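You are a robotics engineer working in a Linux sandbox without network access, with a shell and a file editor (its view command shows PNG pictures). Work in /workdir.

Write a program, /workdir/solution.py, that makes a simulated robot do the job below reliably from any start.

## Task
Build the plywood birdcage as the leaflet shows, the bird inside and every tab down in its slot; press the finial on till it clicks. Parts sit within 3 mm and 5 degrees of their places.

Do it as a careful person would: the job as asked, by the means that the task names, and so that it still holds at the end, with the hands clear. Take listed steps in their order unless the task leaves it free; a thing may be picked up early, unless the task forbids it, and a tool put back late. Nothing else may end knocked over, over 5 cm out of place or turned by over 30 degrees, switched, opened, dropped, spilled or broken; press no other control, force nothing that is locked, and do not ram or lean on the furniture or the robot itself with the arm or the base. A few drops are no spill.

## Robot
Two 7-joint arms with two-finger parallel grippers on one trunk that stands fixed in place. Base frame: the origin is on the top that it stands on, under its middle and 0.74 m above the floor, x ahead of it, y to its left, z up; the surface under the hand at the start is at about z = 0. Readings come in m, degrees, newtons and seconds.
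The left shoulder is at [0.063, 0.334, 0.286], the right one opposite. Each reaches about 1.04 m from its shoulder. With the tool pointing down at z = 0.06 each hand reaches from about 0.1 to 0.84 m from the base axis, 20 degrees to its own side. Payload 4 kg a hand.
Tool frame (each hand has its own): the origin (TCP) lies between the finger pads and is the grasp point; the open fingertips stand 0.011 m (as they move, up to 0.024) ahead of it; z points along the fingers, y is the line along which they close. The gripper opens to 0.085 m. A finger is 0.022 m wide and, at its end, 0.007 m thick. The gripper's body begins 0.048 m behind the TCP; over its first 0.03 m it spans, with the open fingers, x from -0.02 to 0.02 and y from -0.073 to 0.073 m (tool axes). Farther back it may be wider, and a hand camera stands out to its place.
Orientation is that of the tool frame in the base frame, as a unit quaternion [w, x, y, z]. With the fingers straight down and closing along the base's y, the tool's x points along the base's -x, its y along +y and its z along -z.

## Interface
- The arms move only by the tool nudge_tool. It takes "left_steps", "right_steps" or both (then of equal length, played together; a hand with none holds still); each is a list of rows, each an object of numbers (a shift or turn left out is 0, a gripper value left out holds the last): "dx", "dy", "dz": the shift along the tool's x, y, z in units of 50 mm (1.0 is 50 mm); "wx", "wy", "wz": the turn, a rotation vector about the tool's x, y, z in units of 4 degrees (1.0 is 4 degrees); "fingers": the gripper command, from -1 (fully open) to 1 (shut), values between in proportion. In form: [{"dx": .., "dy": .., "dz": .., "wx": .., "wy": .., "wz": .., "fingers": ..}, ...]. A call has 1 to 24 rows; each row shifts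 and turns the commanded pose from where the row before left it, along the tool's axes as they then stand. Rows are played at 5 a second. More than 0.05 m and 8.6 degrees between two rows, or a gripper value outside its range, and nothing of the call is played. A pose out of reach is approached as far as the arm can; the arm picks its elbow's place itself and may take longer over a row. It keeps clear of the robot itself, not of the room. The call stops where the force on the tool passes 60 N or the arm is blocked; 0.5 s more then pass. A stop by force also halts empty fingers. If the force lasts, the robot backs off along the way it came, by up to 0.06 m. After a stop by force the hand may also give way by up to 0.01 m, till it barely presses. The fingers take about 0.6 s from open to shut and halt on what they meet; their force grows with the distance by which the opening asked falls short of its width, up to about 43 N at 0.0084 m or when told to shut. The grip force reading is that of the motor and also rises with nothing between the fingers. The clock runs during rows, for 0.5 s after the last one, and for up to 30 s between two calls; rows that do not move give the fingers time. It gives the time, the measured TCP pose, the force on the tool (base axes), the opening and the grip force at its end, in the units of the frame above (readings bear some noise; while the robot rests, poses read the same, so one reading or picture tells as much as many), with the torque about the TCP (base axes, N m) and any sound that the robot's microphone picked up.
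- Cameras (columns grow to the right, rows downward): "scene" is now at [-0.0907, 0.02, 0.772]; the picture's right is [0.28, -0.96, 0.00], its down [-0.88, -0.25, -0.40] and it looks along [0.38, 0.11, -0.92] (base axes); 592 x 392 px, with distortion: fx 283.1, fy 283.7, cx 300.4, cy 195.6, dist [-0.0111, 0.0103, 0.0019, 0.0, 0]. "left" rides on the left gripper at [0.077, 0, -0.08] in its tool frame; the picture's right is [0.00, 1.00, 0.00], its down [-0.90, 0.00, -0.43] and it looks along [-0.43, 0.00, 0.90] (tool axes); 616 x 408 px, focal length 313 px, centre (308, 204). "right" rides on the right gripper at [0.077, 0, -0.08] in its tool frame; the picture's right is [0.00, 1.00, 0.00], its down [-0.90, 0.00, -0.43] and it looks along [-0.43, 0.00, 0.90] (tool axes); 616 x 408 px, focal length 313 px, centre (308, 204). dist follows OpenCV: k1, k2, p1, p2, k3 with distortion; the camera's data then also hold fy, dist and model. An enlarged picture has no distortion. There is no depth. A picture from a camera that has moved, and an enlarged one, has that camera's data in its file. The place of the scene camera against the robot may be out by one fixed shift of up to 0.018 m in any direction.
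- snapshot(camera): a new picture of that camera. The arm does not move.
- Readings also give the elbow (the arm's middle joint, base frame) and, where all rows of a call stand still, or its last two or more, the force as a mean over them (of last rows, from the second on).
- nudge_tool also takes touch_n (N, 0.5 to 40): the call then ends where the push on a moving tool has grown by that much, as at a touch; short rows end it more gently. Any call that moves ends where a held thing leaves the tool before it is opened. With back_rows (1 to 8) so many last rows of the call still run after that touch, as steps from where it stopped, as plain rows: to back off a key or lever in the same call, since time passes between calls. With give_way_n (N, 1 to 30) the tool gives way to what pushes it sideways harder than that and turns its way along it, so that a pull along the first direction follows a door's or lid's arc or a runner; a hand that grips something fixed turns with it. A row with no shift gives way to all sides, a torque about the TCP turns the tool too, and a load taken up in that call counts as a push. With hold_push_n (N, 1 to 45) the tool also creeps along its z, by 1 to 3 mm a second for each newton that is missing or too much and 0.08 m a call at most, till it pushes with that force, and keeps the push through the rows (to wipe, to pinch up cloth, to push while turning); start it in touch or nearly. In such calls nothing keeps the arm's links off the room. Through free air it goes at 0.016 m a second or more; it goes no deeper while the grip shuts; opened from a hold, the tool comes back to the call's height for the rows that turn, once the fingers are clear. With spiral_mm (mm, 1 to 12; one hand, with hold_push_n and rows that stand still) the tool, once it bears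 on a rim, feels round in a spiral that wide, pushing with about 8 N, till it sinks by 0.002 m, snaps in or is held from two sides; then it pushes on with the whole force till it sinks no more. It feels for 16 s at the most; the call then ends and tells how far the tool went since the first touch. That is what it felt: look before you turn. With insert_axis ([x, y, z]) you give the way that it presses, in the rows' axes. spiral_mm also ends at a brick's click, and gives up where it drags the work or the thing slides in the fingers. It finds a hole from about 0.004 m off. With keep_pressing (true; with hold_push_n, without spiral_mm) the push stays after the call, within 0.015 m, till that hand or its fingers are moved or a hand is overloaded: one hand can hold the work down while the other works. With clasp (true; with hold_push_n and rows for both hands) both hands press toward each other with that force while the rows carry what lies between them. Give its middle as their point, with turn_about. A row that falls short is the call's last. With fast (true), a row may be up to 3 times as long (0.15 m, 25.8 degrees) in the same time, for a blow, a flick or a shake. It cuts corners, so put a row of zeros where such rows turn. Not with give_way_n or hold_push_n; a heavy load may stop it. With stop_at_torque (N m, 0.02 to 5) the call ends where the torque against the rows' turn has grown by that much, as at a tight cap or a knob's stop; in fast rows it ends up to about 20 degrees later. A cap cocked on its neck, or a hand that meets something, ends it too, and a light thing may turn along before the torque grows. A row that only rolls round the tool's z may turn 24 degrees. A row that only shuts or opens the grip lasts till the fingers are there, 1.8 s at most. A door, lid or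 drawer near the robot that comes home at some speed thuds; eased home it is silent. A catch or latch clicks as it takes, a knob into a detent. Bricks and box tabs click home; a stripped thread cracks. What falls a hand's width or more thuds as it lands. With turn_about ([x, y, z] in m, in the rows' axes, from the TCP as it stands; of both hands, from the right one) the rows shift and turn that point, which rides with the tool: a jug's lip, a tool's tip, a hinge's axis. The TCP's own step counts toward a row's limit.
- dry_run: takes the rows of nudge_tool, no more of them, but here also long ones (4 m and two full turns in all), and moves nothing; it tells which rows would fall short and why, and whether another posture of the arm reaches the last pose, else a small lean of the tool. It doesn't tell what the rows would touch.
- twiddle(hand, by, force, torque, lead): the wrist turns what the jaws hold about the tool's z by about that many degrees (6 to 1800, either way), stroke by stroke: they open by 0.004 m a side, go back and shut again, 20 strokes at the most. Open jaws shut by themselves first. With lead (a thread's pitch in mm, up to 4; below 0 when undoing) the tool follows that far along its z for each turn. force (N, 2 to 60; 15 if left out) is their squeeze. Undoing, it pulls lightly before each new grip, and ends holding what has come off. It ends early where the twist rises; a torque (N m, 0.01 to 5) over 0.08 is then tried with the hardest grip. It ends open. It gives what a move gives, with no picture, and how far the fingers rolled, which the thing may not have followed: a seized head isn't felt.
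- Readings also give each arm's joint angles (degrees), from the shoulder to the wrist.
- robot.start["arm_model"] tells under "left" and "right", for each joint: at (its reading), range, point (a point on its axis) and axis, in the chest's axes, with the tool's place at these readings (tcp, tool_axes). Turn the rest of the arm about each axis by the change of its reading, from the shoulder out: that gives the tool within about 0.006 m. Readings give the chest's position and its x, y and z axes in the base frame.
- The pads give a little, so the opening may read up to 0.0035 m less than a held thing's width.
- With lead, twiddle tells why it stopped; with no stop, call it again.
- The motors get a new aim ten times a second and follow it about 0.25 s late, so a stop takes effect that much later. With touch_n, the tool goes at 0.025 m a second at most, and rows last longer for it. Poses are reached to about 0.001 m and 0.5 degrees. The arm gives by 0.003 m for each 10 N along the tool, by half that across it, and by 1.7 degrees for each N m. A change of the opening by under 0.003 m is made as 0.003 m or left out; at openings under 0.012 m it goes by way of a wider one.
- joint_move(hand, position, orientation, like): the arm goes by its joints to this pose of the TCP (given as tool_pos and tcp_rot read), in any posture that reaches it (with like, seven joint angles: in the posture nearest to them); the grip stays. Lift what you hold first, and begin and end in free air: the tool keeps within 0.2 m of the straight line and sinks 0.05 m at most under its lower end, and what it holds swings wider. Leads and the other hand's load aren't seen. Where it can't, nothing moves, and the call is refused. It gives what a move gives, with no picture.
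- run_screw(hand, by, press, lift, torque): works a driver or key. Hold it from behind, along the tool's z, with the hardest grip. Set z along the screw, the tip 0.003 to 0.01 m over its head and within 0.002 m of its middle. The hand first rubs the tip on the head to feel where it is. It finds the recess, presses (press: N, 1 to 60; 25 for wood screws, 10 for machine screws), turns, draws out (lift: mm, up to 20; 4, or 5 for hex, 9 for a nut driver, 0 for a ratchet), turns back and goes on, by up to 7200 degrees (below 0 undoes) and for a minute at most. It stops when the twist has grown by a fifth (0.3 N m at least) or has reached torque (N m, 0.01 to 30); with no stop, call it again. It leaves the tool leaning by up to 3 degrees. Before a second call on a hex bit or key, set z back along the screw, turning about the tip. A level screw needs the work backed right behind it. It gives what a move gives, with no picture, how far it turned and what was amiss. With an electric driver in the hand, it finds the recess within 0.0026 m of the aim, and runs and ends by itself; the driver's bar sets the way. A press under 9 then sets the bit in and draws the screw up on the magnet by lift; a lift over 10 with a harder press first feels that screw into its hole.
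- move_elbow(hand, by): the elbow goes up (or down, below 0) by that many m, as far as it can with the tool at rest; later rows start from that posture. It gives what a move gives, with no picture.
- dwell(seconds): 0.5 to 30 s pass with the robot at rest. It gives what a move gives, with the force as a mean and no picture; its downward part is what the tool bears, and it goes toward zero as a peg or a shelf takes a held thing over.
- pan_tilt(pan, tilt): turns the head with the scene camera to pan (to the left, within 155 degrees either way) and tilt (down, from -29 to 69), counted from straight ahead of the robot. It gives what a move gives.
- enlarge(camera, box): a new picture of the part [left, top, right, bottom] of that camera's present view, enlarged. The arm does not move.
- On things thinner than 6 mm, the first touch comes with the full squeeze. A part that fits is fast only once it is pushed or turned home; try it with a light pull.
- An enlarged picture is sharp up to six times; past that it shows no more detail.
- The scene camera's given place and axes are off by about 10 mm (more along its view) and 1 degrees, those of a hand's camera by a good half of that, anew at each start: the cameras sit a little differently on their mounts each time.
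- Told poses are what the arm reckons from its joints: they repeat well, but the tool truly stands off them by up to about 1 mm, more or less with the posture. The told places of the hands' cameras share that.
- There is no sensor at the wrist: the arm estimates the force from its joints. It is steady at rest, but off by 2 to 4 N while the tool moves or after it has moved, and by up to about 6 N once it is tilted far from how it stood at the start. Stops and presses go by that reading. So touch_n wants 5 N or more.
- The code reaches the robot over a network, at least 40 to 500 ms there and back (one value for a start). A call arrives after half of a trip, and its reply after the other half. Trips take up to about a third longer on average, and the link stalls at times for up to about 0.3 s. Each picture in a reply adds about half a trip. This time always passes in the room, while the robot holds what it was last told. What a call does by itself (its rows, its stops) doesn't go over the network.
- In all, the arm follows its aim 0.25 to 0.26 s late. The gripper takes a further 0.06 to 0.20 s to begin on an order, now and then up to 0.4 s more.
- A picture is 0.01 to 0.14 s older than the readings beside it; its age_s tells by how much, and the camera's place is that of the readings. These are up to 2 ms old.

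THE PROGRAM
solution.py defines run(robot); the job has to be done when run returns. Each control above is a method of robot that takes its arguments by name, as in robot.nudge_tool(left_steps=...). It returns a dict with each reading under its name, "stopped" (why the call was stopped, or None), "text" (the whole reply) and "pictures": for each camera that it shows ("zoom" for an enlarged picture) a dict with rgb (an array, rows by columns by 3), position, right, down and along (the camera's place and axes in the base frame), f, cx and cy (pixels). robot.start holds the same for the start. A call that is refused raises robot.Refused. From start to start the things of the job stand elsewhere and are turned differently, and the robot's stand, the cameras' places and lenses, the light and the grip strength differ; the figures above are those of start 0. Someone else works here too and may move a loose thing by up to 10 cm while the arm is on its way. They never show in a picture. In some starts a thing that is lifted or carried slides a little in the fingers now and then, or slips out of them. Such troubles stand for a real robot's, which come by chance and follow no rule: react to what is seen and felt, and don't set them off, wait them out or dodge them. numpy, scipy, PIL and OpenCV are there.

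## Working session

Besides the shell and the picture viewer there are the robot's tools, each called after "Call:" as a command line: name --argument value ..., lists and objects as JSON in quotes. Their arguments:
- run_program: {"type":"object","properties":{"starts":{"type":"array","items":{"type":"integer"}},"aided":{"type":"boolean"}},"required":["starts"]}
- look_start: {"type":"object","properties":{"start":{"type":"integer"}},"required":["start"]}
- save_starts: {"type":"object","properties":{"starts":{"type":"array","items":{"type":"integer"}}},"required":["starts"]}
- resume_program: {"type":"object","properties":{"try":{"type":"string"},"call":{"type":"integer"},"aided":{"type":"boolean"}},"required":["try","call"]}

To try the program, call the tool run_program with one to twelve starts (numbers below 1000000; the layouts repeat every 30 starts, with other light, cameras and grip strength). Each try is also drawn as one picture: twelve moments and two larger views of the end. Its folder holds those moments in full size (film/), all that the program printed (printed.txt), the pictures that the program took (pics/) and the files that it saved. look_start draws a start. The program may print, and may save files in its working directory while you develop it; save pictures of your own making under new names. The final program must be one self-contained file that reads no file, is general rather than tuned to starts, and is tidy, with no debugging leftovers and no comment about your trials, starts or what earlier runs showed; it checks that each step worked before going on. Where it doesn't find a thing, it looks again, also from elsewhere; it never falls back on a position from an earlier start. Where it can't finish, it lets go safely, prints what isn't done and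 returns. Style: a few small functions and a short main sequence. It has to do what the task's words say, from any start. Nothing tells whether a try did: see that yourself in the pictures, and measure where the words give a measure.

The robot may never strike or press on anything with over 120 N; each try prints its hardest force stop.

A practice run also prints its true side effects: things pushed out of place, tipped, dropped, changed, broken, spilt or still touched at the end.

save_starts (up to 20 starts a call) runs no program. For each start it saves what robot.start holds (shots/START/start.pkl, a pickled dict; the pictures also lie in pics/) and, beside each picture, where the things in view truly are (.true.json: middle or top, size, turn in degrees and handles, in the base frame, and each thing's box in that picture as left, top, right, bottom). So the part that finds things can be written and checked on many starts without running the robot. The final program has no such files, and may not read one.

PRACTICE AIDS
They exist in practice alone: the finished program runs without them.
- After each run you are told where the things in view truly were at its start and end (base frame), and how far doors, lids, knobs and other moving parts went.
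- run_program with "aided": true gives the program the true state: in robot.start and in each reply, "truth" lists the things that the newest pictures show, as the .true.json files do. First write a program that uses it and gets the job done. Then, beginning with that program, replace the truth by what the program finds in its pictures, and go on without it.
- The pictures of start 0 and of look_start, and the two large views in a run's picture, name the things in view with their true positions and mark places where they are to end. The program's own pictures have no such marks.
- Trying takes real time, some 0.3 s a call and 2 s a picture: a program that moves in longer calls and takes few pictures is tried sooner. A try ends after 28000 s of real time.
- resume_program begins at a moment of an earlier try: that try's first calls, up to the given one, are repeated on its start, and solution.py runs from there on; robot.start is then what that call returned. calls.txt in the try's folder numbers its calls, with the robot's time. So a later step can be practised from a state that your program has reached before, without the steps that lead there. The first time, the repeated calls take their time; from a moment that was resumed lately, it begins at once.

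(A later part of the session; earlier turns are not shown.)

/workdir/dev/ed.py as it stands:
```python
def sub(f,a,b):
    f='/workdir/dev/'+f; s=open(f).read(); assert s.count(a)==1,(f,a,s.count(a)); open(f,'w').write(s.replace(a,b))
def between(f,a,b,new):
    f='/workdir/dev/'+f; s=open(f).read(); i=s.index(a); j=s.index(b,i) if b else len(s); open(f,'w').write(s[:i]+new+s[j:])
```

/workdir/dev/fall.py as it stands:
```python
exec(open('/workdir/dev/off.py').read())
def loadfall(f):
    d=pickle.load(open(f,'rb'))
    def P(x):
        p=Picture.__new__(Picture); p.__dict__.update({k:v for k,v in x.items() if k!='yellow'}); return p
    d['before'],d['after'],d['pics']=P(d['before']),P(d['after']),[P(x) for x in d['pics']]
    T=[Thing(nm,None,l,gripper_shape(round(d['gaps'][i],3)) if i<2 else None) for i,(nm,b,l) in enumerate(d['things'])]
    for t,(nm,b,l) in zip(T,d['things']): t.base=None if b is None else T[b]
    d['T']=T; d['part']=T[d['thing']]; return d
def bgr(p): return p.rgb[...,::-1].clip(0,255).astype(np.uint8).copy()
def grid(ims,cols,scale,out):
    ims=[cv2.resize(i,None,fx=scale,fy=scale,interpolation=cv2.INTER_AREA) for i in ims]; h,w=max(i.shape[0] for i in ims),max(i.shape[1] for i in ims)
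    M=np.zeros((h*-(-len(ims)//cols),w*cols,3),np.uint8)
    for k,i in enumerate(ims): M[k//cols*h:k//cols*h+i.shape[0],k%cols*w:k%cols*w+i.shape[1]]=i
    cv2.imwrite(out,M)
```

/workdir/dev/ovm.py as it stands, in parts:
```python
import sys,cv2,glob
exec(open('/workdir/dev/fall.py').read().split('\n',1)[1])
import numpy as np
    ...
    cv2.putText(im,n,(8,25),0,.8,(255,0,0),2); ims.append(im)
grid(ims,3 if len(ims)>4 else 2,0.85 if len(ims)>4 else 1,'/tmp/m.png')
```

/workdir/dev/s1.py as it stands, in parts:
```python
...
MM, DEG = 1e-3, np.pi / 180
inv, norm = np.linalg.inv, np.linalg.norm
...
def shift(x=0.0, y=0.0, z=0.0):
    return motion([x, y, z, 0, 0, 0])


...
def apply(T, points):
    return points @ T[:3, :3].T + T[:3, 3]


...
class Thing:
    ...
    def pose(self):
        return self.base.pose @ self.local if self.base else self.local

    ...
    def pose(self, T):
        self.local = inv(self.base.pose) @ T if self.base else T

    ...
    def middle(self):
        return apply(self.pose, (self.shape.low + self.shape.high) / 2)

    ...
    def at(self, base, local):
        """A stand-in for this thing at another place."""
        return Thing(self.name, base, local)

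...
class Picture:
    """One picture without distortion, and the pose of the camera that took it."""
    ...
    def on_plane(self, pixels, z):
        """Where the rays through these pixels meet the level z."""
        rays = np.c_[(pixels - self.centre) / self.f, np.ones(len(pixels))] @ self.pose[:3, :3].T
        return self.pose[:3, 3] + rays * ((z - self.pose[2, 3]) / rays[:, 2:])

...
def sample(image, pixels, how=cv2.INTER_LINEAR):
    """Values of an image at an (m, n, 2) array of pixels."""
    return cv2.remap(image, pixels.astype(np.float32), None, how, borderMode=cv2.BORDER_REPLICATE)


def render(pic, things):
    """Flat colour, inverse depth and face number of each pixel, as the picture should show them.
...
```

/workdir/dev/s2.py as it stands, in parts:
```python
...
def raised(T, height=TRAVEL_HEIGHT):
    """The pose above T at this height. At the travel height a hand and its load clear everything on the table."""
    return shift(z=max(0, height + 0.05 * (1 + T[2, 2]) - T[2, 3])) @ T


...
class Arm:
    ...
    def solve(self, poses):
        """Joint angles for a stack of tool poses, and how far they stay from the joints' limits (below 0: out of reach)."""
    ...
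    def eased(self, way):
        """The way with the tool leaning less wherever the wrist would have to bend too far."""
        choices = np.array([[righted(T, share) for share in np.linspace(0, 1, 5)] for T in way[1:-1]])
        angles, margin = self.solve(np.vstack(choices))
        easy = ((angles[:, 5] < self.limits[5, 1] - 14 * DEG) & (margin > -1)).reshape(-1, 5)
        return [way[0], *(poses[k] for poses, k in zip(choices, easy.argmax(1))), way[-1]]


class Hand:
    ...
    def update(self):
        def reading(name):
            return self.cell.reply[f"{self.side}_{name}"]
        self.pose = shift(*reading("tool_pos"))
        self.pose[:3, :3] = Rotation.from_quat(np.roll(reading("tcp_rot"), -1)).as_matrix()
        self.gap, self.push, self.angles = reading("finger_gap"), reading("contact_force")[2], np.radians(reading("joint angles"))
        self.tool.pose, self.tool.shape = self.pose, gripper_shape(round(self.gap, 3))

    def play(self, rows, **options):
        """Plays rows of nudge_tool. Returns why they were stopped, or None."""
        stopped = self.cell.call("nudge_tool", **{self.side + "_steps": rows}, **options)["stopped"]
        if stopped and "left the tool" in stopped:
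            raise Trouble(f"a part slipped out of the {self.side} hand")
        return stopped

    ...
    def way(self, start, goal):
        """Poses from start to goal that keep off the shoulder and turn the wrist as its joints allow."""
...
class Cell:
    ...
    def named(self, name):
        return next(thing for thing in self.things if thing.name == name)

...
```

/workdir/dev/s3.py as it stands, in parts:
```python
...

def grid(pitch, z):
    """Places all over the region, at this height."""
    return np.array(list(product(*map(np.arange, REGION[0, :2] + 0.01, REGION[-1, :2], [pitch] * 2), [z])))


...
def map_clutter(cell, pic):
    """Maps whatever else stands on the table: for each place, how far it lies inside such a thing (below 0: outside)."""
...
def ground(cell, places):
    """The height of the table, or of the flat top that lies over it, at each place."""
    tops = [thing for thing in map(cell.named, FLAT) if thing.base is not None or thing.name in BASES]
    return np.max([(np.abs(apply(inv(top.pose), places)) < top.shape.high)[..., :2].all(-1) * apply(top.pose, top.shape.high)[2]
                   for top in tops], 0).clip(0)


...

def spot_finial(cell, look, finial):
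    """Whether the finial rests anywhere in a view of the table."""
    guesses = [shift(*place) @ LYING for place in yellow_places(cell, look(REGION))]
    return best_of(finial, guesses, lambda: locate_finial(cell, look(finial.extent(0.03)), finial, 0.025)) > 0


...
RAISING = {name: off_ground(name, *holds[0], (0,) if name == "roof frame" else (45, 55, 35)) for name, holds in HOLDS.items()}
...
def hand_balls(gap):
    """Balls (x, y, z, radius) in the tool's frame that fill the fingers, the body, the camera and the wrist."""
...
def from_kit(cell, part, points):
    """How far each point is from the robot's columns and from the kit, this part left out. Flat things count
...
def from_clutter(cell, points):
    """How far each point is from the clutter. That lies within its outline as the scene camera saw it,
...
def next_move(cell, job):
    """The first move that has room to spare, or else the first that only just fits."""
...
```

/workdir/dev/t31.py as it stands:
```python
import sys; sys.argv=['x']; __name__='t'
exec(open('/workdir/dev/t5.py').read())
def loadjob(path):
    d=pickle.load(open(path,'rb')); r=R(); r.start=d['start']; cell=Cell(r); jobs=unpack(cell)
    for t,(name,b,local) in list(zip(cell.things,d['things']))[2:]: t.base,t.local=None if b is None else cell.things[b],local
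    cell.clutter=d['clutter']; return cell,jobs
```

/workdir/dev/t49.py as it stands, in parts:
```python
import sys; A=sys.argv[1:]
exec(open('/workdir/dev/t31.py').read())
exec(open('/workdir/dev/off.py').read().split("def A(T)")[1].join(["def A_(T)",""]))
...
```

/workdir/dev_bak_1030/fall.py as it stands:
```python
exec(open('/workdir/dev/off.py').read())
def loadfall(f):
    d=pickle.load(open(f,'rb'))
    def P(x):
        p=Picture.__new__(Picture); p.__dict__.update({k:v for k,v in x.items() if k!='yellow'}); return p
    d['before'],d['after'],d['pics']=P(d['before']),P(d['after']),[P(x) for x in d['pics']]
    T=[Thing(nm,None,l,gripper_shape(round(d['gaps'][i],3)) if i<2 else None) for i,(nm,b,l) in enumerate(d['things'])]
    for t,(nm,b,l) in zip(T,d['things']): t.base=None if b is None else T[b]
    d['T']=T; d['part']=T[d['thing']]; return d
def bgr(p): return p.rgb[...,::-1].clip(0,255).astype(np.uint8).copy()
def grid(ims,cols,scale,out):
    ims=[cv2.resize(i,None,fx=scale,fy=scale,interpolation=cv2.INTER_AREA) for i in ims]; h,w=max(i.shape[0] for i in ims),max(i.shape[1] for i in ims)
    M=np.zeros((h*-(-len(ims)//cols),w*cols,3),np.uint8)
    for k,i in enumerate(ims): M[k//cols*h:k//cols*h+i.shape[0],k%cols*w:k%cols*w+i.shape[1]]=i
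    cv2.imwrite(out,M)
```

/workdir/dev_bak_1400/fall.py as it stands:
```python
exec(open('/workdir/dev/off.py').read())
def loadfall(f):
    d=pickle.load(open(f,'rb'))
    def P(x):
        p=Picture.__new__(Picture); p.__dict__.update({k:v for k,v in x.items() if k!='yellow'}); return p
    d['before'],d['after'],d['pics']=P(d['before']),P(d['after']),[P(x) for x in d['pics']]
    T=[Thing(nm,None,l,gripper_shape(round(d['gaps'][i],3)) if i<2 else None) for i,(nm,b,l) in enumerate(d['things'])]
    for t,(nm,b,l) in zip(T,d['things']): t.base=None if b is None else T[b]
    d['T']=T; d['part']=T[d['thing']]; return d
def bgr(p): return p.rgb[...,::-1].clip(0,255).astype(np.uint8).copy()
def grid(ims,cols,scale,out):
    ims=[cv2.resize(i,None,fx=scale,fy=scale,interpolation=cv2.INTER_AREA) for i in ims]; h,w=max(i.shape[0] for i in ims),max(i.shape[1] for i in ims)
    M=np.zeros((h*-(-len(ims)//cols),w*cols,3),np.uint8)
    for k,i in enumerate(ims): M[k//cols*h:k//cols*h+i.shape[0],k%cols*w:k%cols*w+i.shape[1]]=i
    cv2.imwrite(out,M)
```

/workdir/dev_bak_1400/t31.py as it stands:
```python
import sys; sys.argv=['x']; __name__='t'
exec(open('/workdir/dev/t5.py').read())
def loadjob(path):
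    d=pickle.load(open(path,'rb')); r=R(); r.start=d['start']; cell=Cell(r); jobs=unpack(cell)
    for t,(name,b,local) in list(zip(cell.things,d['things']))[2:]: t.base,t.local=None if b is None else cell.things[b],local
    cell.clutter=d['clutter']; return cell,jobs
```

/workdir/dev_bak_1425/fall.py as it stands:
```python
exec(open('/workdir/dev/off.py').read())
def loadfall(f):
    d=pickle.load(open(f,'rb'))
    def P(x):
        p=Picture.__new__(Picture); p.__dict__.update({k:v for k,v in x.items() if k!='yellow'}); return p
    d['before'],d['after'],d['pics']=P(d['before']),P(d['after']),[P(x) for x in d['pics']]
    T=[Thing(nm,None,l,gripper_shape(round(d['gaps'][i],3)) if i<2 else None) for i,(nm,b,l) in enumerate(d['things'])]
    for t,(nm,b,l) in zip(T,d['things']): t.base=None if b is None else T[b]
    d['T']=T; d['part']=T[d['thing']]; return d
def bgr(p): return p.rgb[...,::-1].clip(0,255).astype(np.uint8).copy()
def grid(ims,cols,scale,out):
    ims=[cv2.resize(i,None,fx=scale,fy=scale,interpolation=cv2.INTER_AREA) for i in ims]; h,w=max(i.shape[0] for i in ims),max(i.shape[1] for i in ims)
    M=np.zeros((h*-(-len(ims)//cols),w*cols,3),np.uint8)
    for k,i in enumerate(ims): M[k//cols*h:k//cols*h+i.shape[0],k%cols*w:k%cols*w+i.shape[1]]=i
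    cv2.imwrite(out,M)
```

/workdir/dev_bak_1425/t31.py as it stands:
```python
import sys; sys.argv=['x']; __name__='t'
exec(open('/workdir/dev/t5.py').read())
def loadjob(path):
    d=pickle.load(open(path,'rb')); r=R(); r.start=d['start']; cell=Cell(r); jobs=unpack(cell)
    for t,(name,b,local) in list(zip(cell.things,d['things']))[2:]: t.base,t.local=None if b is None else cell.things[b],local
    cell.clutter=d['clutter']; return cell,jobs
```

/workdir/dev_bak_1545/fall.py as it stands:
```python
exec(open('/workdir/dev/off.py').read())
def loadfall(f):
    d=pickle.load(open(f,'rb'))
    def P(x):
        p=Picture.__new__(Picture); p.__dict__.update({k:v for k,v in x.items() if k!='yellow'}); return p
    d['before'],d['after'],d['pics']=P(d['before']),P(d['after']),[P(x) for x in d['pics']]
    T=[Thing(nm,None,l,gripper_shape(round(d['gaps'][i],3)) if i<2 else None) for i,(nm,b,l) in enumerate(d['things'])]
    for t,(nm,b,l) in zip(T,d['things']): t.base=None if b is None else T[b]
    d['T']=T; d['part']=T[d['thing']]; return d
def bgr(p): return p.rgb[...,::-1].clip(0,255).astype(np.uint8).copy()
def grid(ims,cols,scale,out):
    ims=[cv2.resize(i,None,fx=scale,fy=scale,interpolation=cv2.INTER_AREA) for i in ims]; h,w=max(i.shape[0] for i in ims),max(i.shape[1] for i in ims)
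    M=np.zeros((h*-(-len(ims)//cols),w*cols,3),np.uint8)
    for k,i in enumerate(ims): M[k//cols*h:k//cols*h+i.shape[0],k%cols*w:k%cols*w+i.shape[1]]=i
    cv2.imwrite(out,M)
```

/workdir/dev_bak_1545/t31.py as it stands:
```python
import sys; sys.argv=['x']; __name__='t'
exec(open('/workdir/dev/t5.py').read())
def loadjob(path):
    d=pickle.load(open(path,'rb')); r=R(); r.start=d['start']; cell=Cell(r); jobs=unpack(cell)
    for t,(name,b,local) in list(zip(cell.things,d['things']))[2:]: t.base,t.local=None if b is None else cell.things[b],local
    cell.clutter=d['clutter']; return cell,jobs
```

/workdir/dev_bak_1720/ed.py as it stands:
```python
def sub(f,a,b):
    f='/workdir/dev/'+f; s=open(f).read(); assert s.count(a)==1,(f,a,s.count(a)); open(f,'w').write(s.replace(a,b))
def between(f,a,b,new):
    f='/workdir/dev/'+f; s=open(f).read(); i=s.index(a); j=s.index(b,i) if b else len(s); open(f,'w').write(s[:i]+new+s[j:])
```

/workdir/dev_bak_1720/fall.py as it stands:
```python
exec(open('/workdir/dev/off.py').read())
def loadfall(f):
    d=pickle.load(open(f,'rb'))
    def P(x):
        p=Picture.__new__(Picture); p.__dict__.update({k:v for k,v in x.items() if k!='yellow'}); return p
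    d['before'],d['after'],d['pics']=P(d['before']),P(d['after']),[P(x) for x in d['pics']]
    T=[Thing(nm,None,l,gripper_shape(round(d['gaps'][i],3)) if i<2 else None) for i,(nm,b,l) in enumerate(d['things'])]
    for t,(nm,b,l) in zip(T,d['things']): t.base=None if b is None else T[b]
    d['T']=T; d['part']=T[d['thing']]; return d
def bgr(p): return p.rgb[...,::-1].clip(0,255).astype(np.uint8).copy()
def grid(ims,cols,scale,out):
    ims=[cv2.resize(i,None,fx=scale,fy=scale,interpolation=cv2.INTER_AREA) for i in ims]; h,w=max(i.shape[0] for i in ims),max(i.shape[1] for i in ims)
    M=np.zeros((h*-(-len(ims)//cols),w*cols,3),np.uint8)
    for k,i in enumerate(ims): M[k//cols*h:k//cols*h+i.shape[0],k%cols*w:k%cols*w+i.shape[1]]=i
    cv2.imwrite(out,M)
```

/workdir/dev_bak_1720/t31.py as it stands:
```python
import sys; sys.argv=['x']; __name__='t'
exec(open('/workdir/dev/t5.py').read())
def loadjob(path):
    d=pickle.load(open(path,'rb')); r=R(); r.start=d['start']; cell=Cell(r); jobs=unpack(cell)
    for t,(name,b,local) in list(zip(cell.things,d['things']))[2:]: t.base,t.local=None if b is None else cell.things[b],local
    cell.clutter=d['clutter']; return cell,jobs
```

View /workdir/runs/046_start34/film.png

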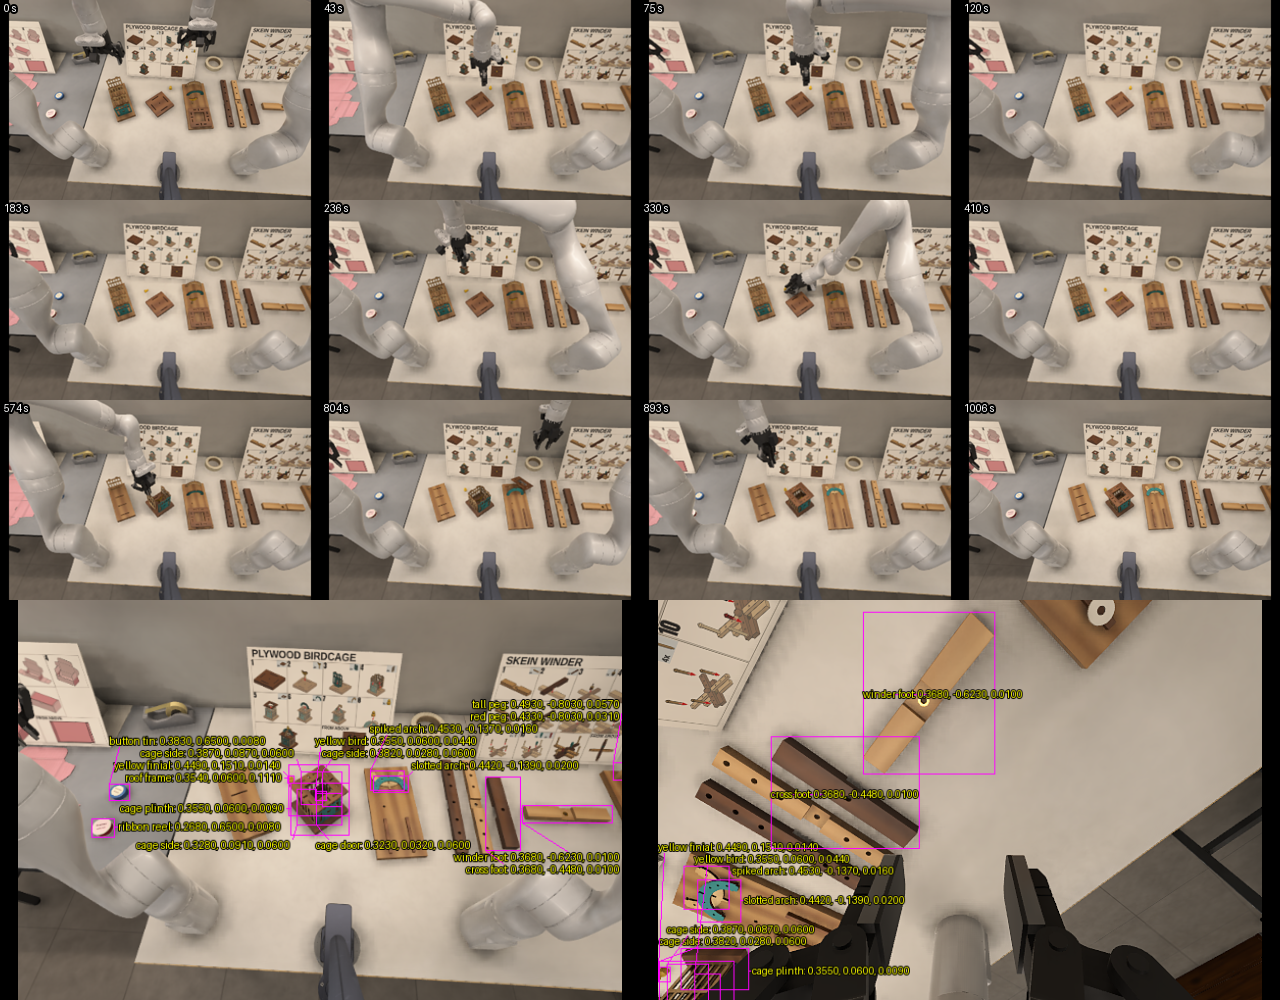

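```bash
cd /workdir; cat > dev/pm.py <<'EOF'
import sys,cv2,glob
exec(open('/workdir/dev/fall.py').read().split('\n',1)[1])
import numpy as np
R=sys.argv[1]; ims=[]
for n in sys.argv[2:]:
    im=cv2.imread(f'/workdir/runs/{R}/pics/{int(n):03d}_zoom.png')
    if im is None: print('no',n); continue
    cv2.putText(im,n,(8,25),0,.8,(255,0,0),2); ims.append(im)
grid(ims,4 if len(ims)>9 else 3 if len(ims)>4 else 2,0.7 if len(ims)>9 else 0.85 if len(ims)>4 else 1,'/tmp/m.png')
EOF
python3 dev/pm.py 046_start34 346 353 357 364 368 373 375 387 388 391 393 398 409 410 412 415 419 439 443 450; ls runs/046_start34/pics | tail -n 4; cat runs/046_start34/pics/450_zoom.json
```

```text
514_zoom.json
514_zoom.png
518_zoom.json
518_zoom.png
{"position": [0.4151, -0.0637, 0.192], "right": [0.9942, 0.1081, -0.0015], "down": [0.098, -0.8963, 0.4325], "along": [0.0454, -0.43, -0.9017], "f": 348.4, "cx": 301.9, "cy": 181.7, "age_s": 0.042}
```

View /tmp/m.png

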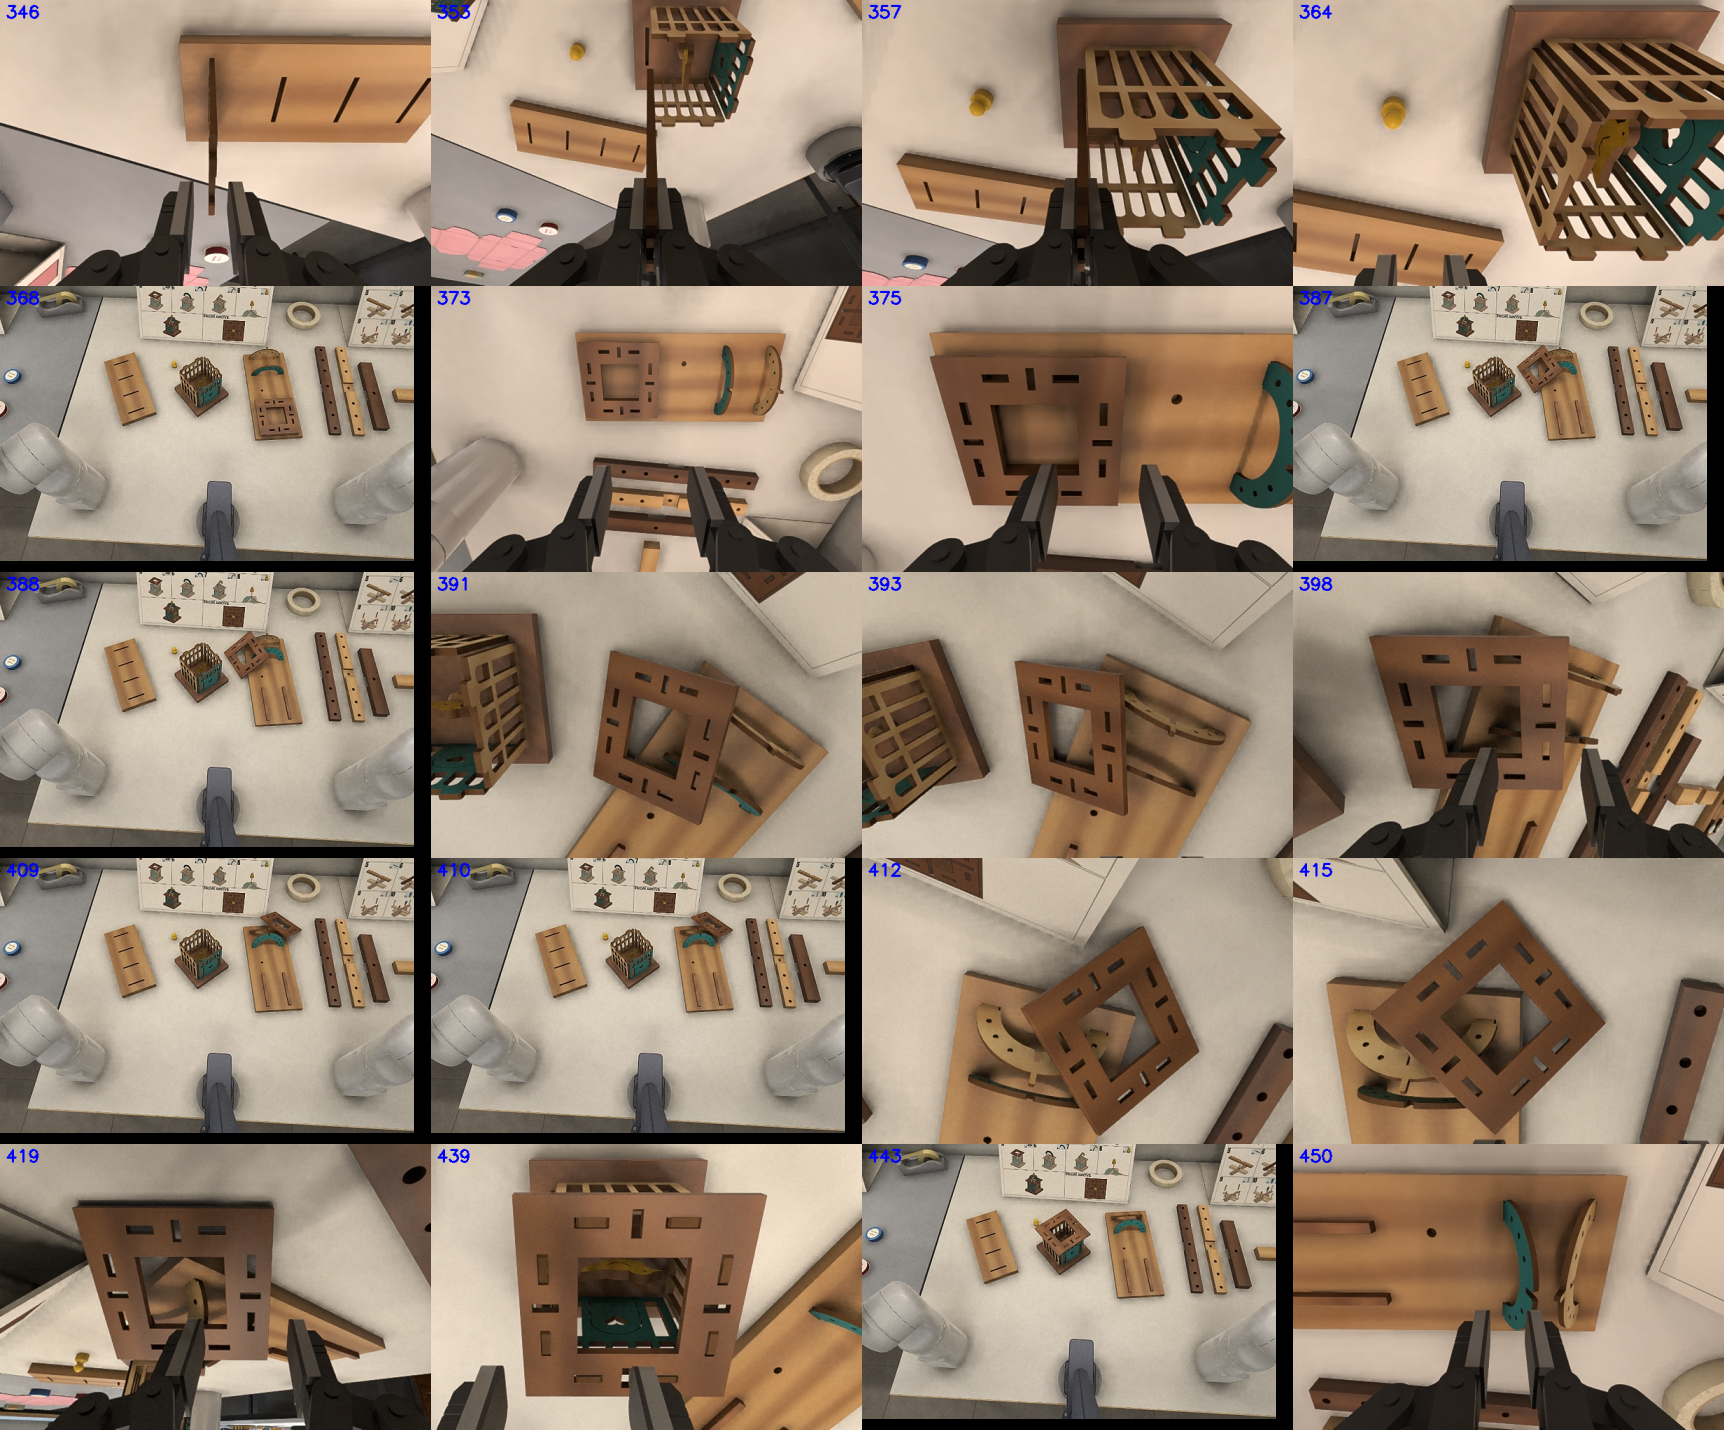

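```bash
cd /workdir; python3 dev/pm.py 046_start36 083 086 093 112 119 135 138 141 143 144 146 151 166 173 186 189 191 192 195 198; sed -n 60,200p runs/046_start36/calls.txt | tr '\n' ';' | sed 's/nudge_tool/n/g; s/ s / /g'
```

```text
60 148.7 enlarge;61 149.3 enlarge;62 151.2 enlarge;63 156.4 n;64 156.8 enlarge;65 166.0 n;66 171.4 n;67 174.3 move_elbow;68 182.9 n;69 183.2 enlarge;70 184.9 n;71 187.4 n;72 189.3 n;73 190.8 n;74 192.5 n;75 198.1 n;76 202.2 n;77 206.3 n;78 208.7 move_elbow;79 218.0 n;80 221.4 n;81 222.7 n;82 224.2 n;83 227.8 n;84 231.3 n;85 231.7 enlarge;86 236.1 n;87 240.1 n;88 241.5 move_elbow;89 250.5 n;90 250.9 enlarge;91 252.6 n;92 255.1 n;93 256.9 n;94 258.4 n;95 260.0 n;96 264.7 n;97 268.4 n;98 269.5 n;99 271.0 n;100 272.4 n;101 276.2 n;102 280.4 n;103 284.3 joint_move;104 284.7 enlarge;105 293.4 n;106 294.9 move_elbow;107 295.3 enlarge;108 299.8 n;109 300.2 enlarge;110 300.8 enlarge;111 301.4 enlarge;112 301.9 enlarge;113 308.5 n;114 308.9 enlarge;115 316.5 n;116 320.8 n;117 329.5 n;118 329.9 enlarge;119 331.7 n;120 334.2 n;121 336.2 n;122 337.7 n;123 339.4 n;124 344.4 n;125 348.4 n;126 357.8 n;127 361.2 n;128 362.6 n;129 364.9 n;130 370.5 n;131 370.8 enlarge;132 375.8 n;133 379.7 n;134 381.1 move_elbow;135 391.4 n;136 392.5 n;137 392.9 enlarge;138 394.4 n;139 396.9 n;140 398.9 n;141 400.2 n;142 401.9 n;143 407.1 n;144 408.1 n;145 409.6 n;146 411.1 n;147 416.2 n;148 419.6 joint_move;149 419.9 enlarge;150 428.4 n;151 428.7 enlarge;152 433.7 n;153 434.1 enlarge;154 434.6 enlarge;155 435.2 enlarge;156 440.4 n;157 440.7 enlarge;158 445.3 n;159 450.0 n;160 450.3 enlarge;161 455.3 n;162 460.7 n;163 465.8 n;164 466.1 enlarge;165 466.7 enlarge;166 472.3 n;167 477.4 n;168 483.5 n;169 488.6 n;170 489.0 enlarge;171 494.6 n;172 499.6 n;173 500.1 enlarge;174 508.9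 n;175 509.3 enlarge;176 513.6 n;177 514.0 enlarge;178 514.6 enlarge;179 515.2 enlarge;180 519.6 n;181 520.0 enlarge;182 524.6 n;183 528.7 n;184 529.0 enlarge;185 529.6 enlarge;186 534.6 n;187 540.1 n;188 545.9 n;189 546.3 enlarge;190 546.9 enlarge;191 547.5 enlarge;192 553.1 n;193 558.2 n;194 564.3 n;195 569.4 n;196 569.8 enlarge;197 575.4 n;198 580.3 n;199 580.6 enlarge;200 584.7 enlarge;
```

View /tmp/m.png

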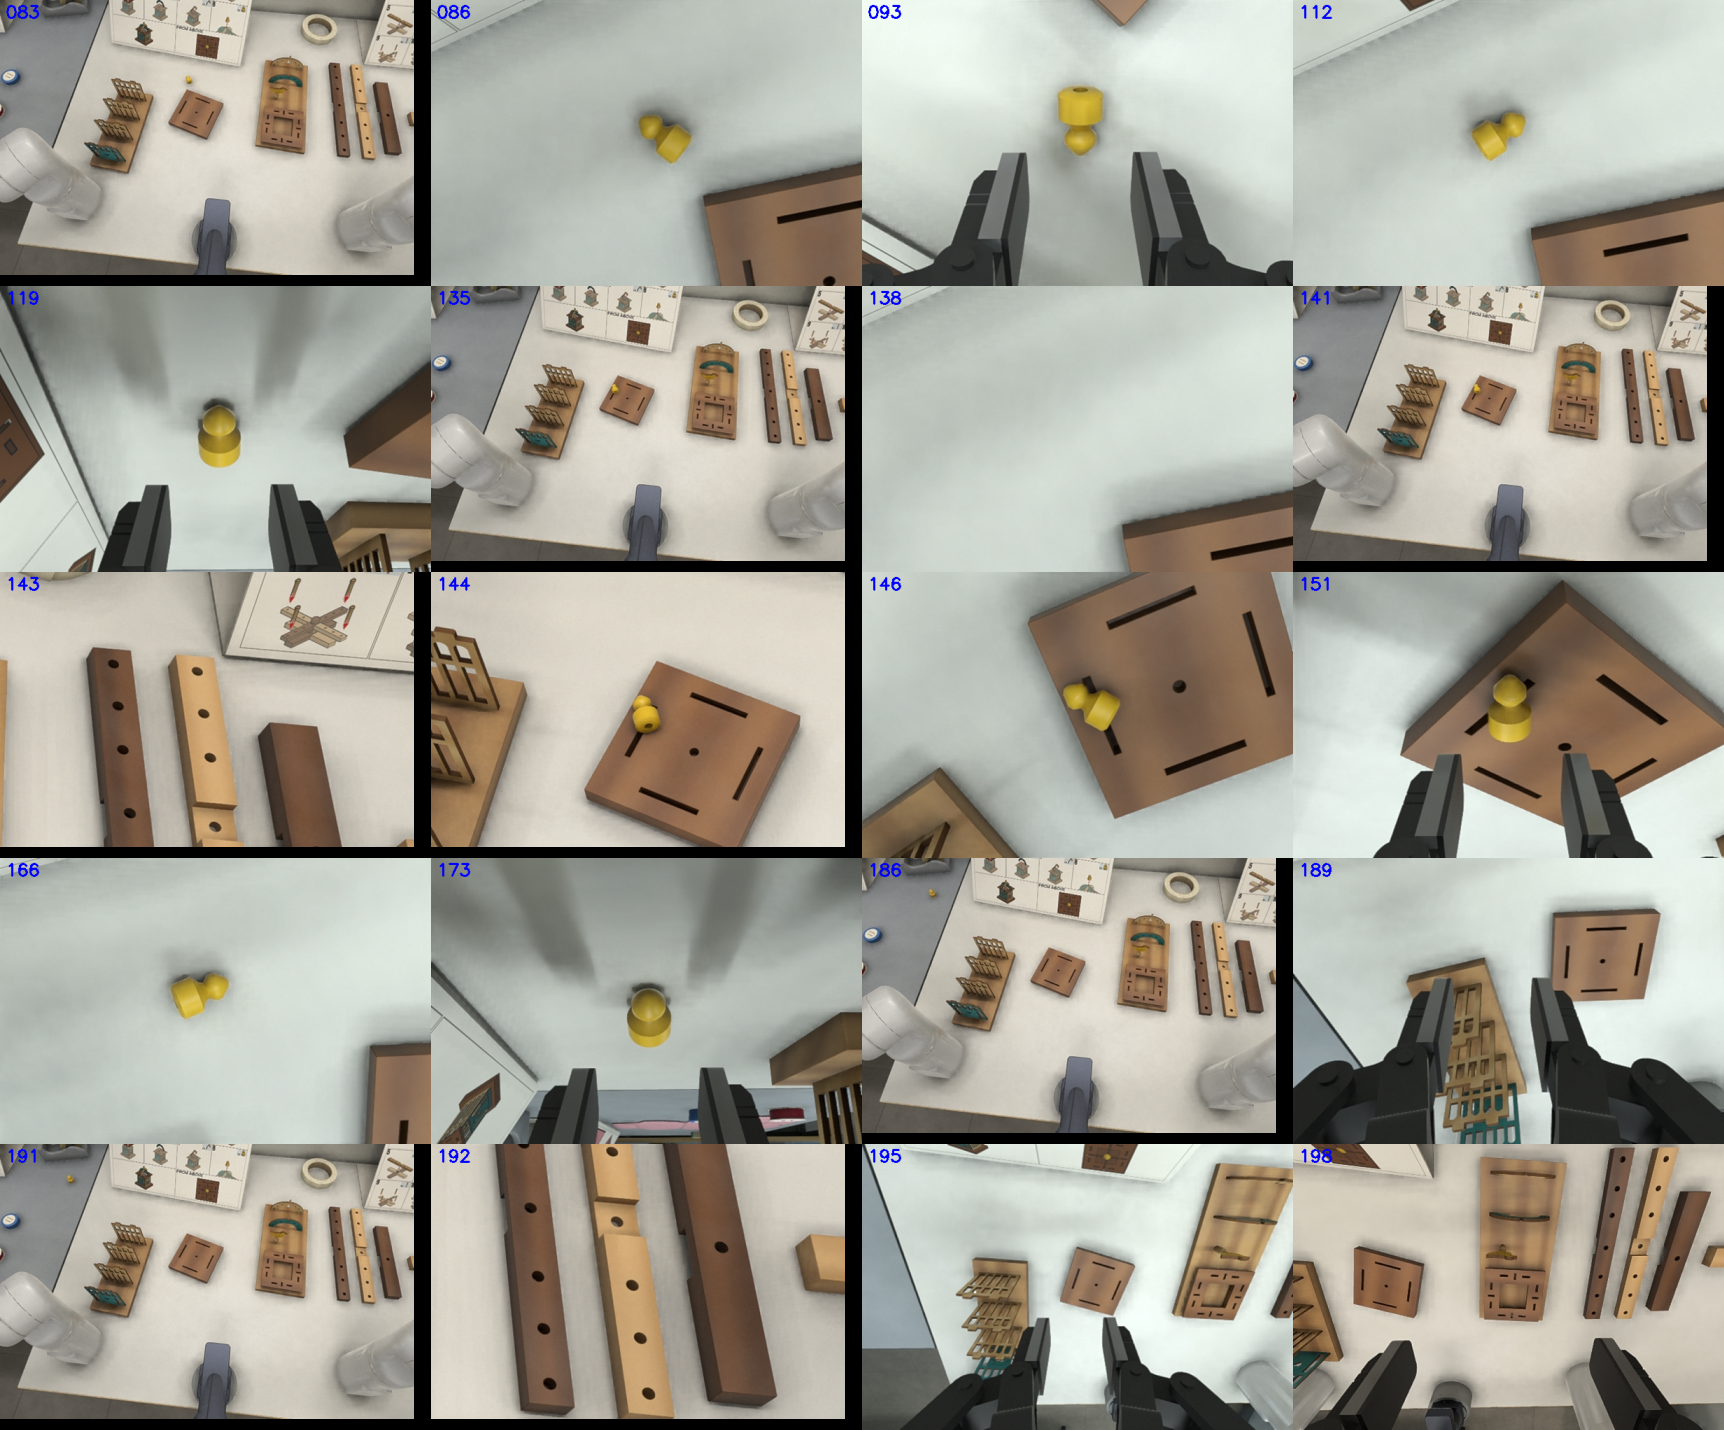

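```bash
cd /workdir; grep -h "carry at" -B0 runs/04[34]_*/log.txt | awk '{print $7}' | sort -n | awk '{a[int($1/20)*20]++} END{for(k in a) print k, a[k]}' | sort -n | tr '\n' ';'; echo; for d in runs/04[34]_*; do awk -v d=$d '/ready_finial/{s=1} /SAVED job 0/{s=0} s&&/carry at/{print d, $0}' $d/log.txt; done | sed 's/  */ /g' | cut -c1-120 | awk '{print $1, $8}' | tr '\n' ';' | sed 's/runs\/04._start//g'
```

```text
0 246;60 2;100 3;120 5;140 2;160 2;180 3;220 3;240 75;260 136;280 16;
12 143.60;12 275.60;13 291.00;15 290.60;16 274.00;16 282.70;19 260.30;19 273.30;23 123.20;23 283.10;29 260.40;29 283.20;4 162.70;4 118.20;4 100.40;4 135.60;5 289.90;8 263.60;8 290.50;9 260.00;9 290.20;303 182.80;303 290.30;310 163.30;310 283.10;311 220.40;311 274.50;314 262.70;314 275.10;317 260.90;317 282.10;318 260.50;318 275.90;320 180.40;320 274.80;325 60.60;325 283.30;326 183.50;326 130.80;328 63.50;328 282.10;5 290.80;8 262.40;8 277.00;
```

```bash
cd /workdir; cat > dev/t50.py <<'EOF'
import sys; A=sys.argv[1:]
exec(open('/workdir/dev/t31.py').read())
import glob
def terms(cell,part,poses,balls):
    c=np.array([apply(T,balls[:,:3]) for T in poses])
    return np.minimum(c[...,2],from_kit(cell,part,c))-balls[:,3], from_clutter(cell,c)-balls[:,3]
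for path in A:
    cell,jobs=loadjob(path); job=jobs[-1]; part=job.part
    job=replace(job,places=[part.at(cell.named('plinth'),shift(z=0.162))],tried=[]); out=[]
    if part.middle[0]<0: continue
    for i in range(3):
        try: m=next_move(cell,job)
        except Trouble: out.append('X'); break
        if m is job: break
        hand=m.hand; start=shift(z=0.03)@part.pose@m.grip; goal=shift(z=.025)@m.seat.pose@m.grip
        hand.pose=start; hand.angles=hand.arm.solve([start])[0][0]
        load=apply(inv(m.grip),part.shape.point[::15]); balls=np.vstack([hand_balls(.018),np.c_[load,np.zeros(len(load))]])
        direct=hand.way(start,goal); H=np.linspace(.04,.26,12); W=[hand.arm.eased([raised(T,h) for T in direct]) for h in H]
        K,C=map(np.array,zip(*[terms(cell,part,w,balls) for w in W]))
        first=lambda ok: int(1000*H[np.r_[ok[:-1],True].argmax()])
        a=first(np.minimum(K,C).min((1,2))>.025)
        k=(K>np.minimum(K[-1]-.001,.025)).all((1,2))
        b=first(k&(C>np.minimum(C[-1]-.001,.025)).all((1,2)))
        c=first(k&(C>np.minimum(C[-1]-.001,.005)).all((1,2)))
        e=np.minimum(C[:,0],C[:,-1])[:,None]
        d=first(k&(C>np.minimum(e-.005,.025)).all((1,2)))
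        d2=first(k&(C.min((1,2))>np.minimum(e.min((1,2))-.005,.025)))
        out.append('%s dist %.2f: now %d perball %d clut5 %d ends %d %d kit %d (K %.0f C %.0f)'%('R' if m.how is RAISING['finial'] else 'L',norm((start-goal)[:2,3]),a,b,c,d,d2,first(k),K[-1].min()*1000,C[1].min()*1000))
        part.pose=m.seat.pose@shift(z=-.004*(m.how is RAISING['finial']))
    print(path[5:17],*out,sep=' | ',flush=True)
EOF
L=(runs/04[34]_*/job-1.pkl); (python3 dev/t50.py "${L[@]:0:12}" > /tmp/a.txt 2>&1 &); python3 dev/t50.py "${L[@]:12}"; sleep 10; cat /tmp/a.txt
```

```text
044_start303 | L dist 0.04: now 140 perball 140 clut5 80 ends 120 80 kit 40 (K 229 C -1) | R dist 0.15: now 260 perball 260 clut5 260 ends 260 140 kit 120 (K 63 C -71)
044_start310 | L dist 0.04: now 160 perball 160 clut5 100 ends 160 160 kit 40 (K 231 C -9) | R dist 0.01: now 260 perball 60 clut5 60 ends 60 60 kit 60 (K 88 C 9)
044_start311 | L dist 0.22: now 120 perball 120 clut5 120 ends 120 120 kit 120 (K 37 C 24) | R dist 0.42: now 260 perball 260 clut5 100 ends 260 260 kit 100 (K 45 C -6)
044_start314
044_start317 | L dist 0.35: now 260 perball 260 clut5 260 ends 260 120 kit 120 (K 180 C -6) | R dist 0.01: now 260 perball 260 clut5 260 ends 120 120 kit 60 (K 145 C -10)
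044_start318 | L dist 0.22: now 260 perball 260 clut5 260 ends 260 260 kit 140 (K 149 C -9) | R dist 0.14: now 260 perball 220 clut5 200 ends 200 200 kit 80 (K 107 C -59)
044_start320 | L dist 0.10: now 180 perball 180 clut5 120 ends 180 180 kit 40 (K 227 C -13) | R dist 0.22: now 260 perball 60 clut5 60 ends 260 260 kit 60 (K 83 C 17)
044_start325 | L dist 0.10: now 80 perball 80 clut5 80 ends 80 80 kit 80 (K 222 C 26) | R dist 0.06: now 260 perball 160 clut5 100 ends 160 140 kit 80 (K 67 C -7)
044_start326 | L dist 0.03: now 180 perball 180 clut5 120 ends 180 180 kit 60 (K 231 C -12) | R dist 0.04: now 100 perball 100 clut5 60 ends 100 100 kit 60 (K 171 C 15)
044_start328 | L dist 0.03: now 80 perball 80 clut5 80 ends 80 80 kit 80 (K 222 C 25) | R dist 0.01: now 260 perball 160 clut5 40 ends 40 40 kit 40 (K 120 C 16)
044_start5/j | R dist 0.40: now 260 perball 260 clut5 120 ends 260 120 kit 120 (K 39 C 14)
044_start8/j | L dist 0.13: now 260 perball 260 clut5 260 ends 260 40 kit 40 (K 194 C -22) | R dist 0.17: now 260 perball 260 clut5 180 ends 220 160 kit 60 (K -48 C -17)
043_start12/ | L dist 0.13: now 140 perball 140 clut5 140 ends 140 140 kit 140 (K 203 C 26) | R dist 0.08: now 260 perball 220 clut5 140 ends 220 200 kit 40 (K 99 C -8)
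043_start13/ | R dist 0.02: now 120 perball 120 clut5 40 ends 120 40 kit 40 (K 207 C 12)
043_start15/ | R dist 0.14: now 260 perball 100 clut5 100 ends 100 100 kit 100 (K 126 C 24)
043_start16/ | L dist 0.03: now 260 perball 260 clut5 260 ends 40 40 kit 40 (K 164 C -24) | R dist 0.03: now 260 perball 60 clut5 60 ends 60 60 kit 60 (K 199 C 12)
043_start19/ | L dist 0.09: now 180 perball 180 clut5 60 ends 40 40 kit 40 (K 31 C 5) | R dist 0.33: now 120 perball 120 clut5 120 ends 120 120 kit 120 (K 71 C 22)
043_start23/ | L dist 0.01: now 40 perball 40 clut5 40 ends 40 40 kit 40 (K 234 C 26) | R dist 0.05: now 260 perball 120 clut5 40 ends 120 60 kit 40 (K 44 C 14)
043_start24/ | X
043_start29/ | L dist 0.02: now 260 perball 260 clut5 260 ends 260 40 kit 40 (K 15 C -8) | R dist 0.22: now 260 perball 260 clut5 260 ends 260 260 kit 60 (K 101 C -45)
043_start4/j
043_start5/j | R dist 0.40: now 260 perball 260 clut5 120 ends 260 120 kit 120 (K 42 C 11)
043_start8/j | L dist 0.13: now 260 perball 260 clut5 260 ends 260 40 kit 40 (K 194 C -20) | R dist 0.17: now 260 perball 260 clut5 260 ends 260 260 kit 60 (K -48 C -33)
043_start9/j | L dist 0.25: now 260 perball 240 clut5 180 ends 240 200 kit 120 (K 199 C -34) | R dist 0.09: now 260 perball 260 clut5 240 ends 260 240 kit 60 (K 107 C -91)
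```

```bash
cd /workdir; cat > /tmp/e5.py <<'EOF'
exec(open('/workdir/dev/ed.py').read())
f='s3.py'
between(f,'def map_clutter(','def ground(','''def map_clutter(cell, pic):
    """Maps whatever else stands on the table: for each place, how far it lies inside such a thing (below 0: outside).
    The table's top is made of the wide plain areas that come near the robot."""
    def wide(mask):
        labels = cv2.connectedComponents(mask.astype(np.uint8), connectivity=4)[1]
        near = np.bincount(sample(labels.astype(np.float32), pixels, cv2.INTER_NEAREST)[:130].astype(int).ravel())
        return np.isin(labels, np.flatnonzero(near > 1000)) & (mask > 0)
    axes = np.arange(0, 1.3, 3 * MM), np.arange(-0.9, 0.9, 3 * MM)
    pixels = pic.pixels(apply(inv(pic.pose), np.dstack(np.meshgrid(*axes, [0], indexing="ij"))))
    shade = np.log(cv2.GaussianBlur(pic.rgb.mean(2), (0, 0), 1) + 10)
    table = wide(cv2.erode((np.hypot(*np.gradient(shade)) < 0.018).astype(np.uint8), np.ones((3, 3))))
    known = cv2.dilate(((render(pic, cell.things)[1] > 0) | (pic.yellow > 0.5)).astype(np.uint8), np.ones((9, 9)))
    free = sample(wide(cv2.dilate(table | known, np.ones((7, 7)))).astype(np.uint8), pixels, cv2.INTER_NEAREST)
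    depth = (distance_transform_edt(1 - free) - distance_transform_edt(free)) * 3 * MM
    cell.clutter = RegularGridInterpolator(axes, depth, bounds_error=False, fill_value=-1)


''')
EOF
python3 /tmp/e5.py
cat > dev/t51.py <<'EOF'
import sys; A=sys.argv[1:]
exec(open('/workdir/dev/t31.py').read())
exec(open('/workdir/dev/fall.py').read().split('\n',1)[1].replace('def grid','def grid_'))
import glob,re
ims=[]
for R_ in A:
    cell,jobs=loadjob(f'runs/{R_}/job-1.pkl'); d=pickle.load(open(f'runs/{R_}/job-1.pkl','rb')); old=cell.clutter
    ns=sorted(int(f[-10:-7]) for f in glob.glob(f'runs/{R_}/st*_1.pkl'))
    pk=pickle.load(open(f'runs/{R_}/st{ns[0]:03d}_1.pkl','rb'))['pic']
    ov=sorted(int(f[-7:-4]) for f in glob.glob(f'runs/{R_}/ov*.jpg') if int(f[-7:-4])<=d['calls'])
    L=open(f'runs/{R_}/log.txt').read().split('\n'); n=[int(l.split()[0]) for l in L if 'spot_finial' in l][0]
    pic=Picture.__new__(Picture); pic.__dict__.update({k:v for k,v in pk.items() if k!='yellow'}); pic.rgb=cv2.imread(f'runs/{R_}/ov{n:03d}.jpg')[...,::-1].astype(np.float32).copy(); pic.pose=d['scene']@pic.pose
    for h in cell.hands: h.tool.pose=shift(x=-1)
    map_clutter(cell,pic)
    h,w=pic.rgb.shape[:2]; px=np.dstack(np.meshgrid(np.arange(w),np.arange(h))).reshape(-1,2); P=pic.on_plane(px,0)[:,:2]
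    im=pic.rgb[...,::-1].copy(); new=cell.clutter(P).reshape(h,w)>0; o=old(P).reshape(h,w)>0
    im[new]=im[new]*.6+(0,0,100); im[o&~new]=im[o&~new]*.7+(0,70,0)
    ims.append(im.astype(np.uint8))
grid_(ims,4,0.72,'/tmp/m.png')
EOF
python3 dev/t51.py $(cd runs; ls -d 044_* 043_start{12,13,15,16,19,23,24,29})
```

```text
Traceback (most recent call last):
  File "/workdir/dev/t51.py", line 8, in <module>
    ns=sorted(int(f[-10:-7]) for f in glob.glob(f'runs/{R_}/st*_1.pkl'))
  File "/workdir/dev/t51.py", line 8, in <genexpr>
    ns=sorted(int(f[-10:-7]) for f in glob.glob(f'runs/{R_}/st*_1.pkl'))
              ~~~^^^^^^^^^^^
ValueError: invalid literal for int() with base 10: 't41'
```

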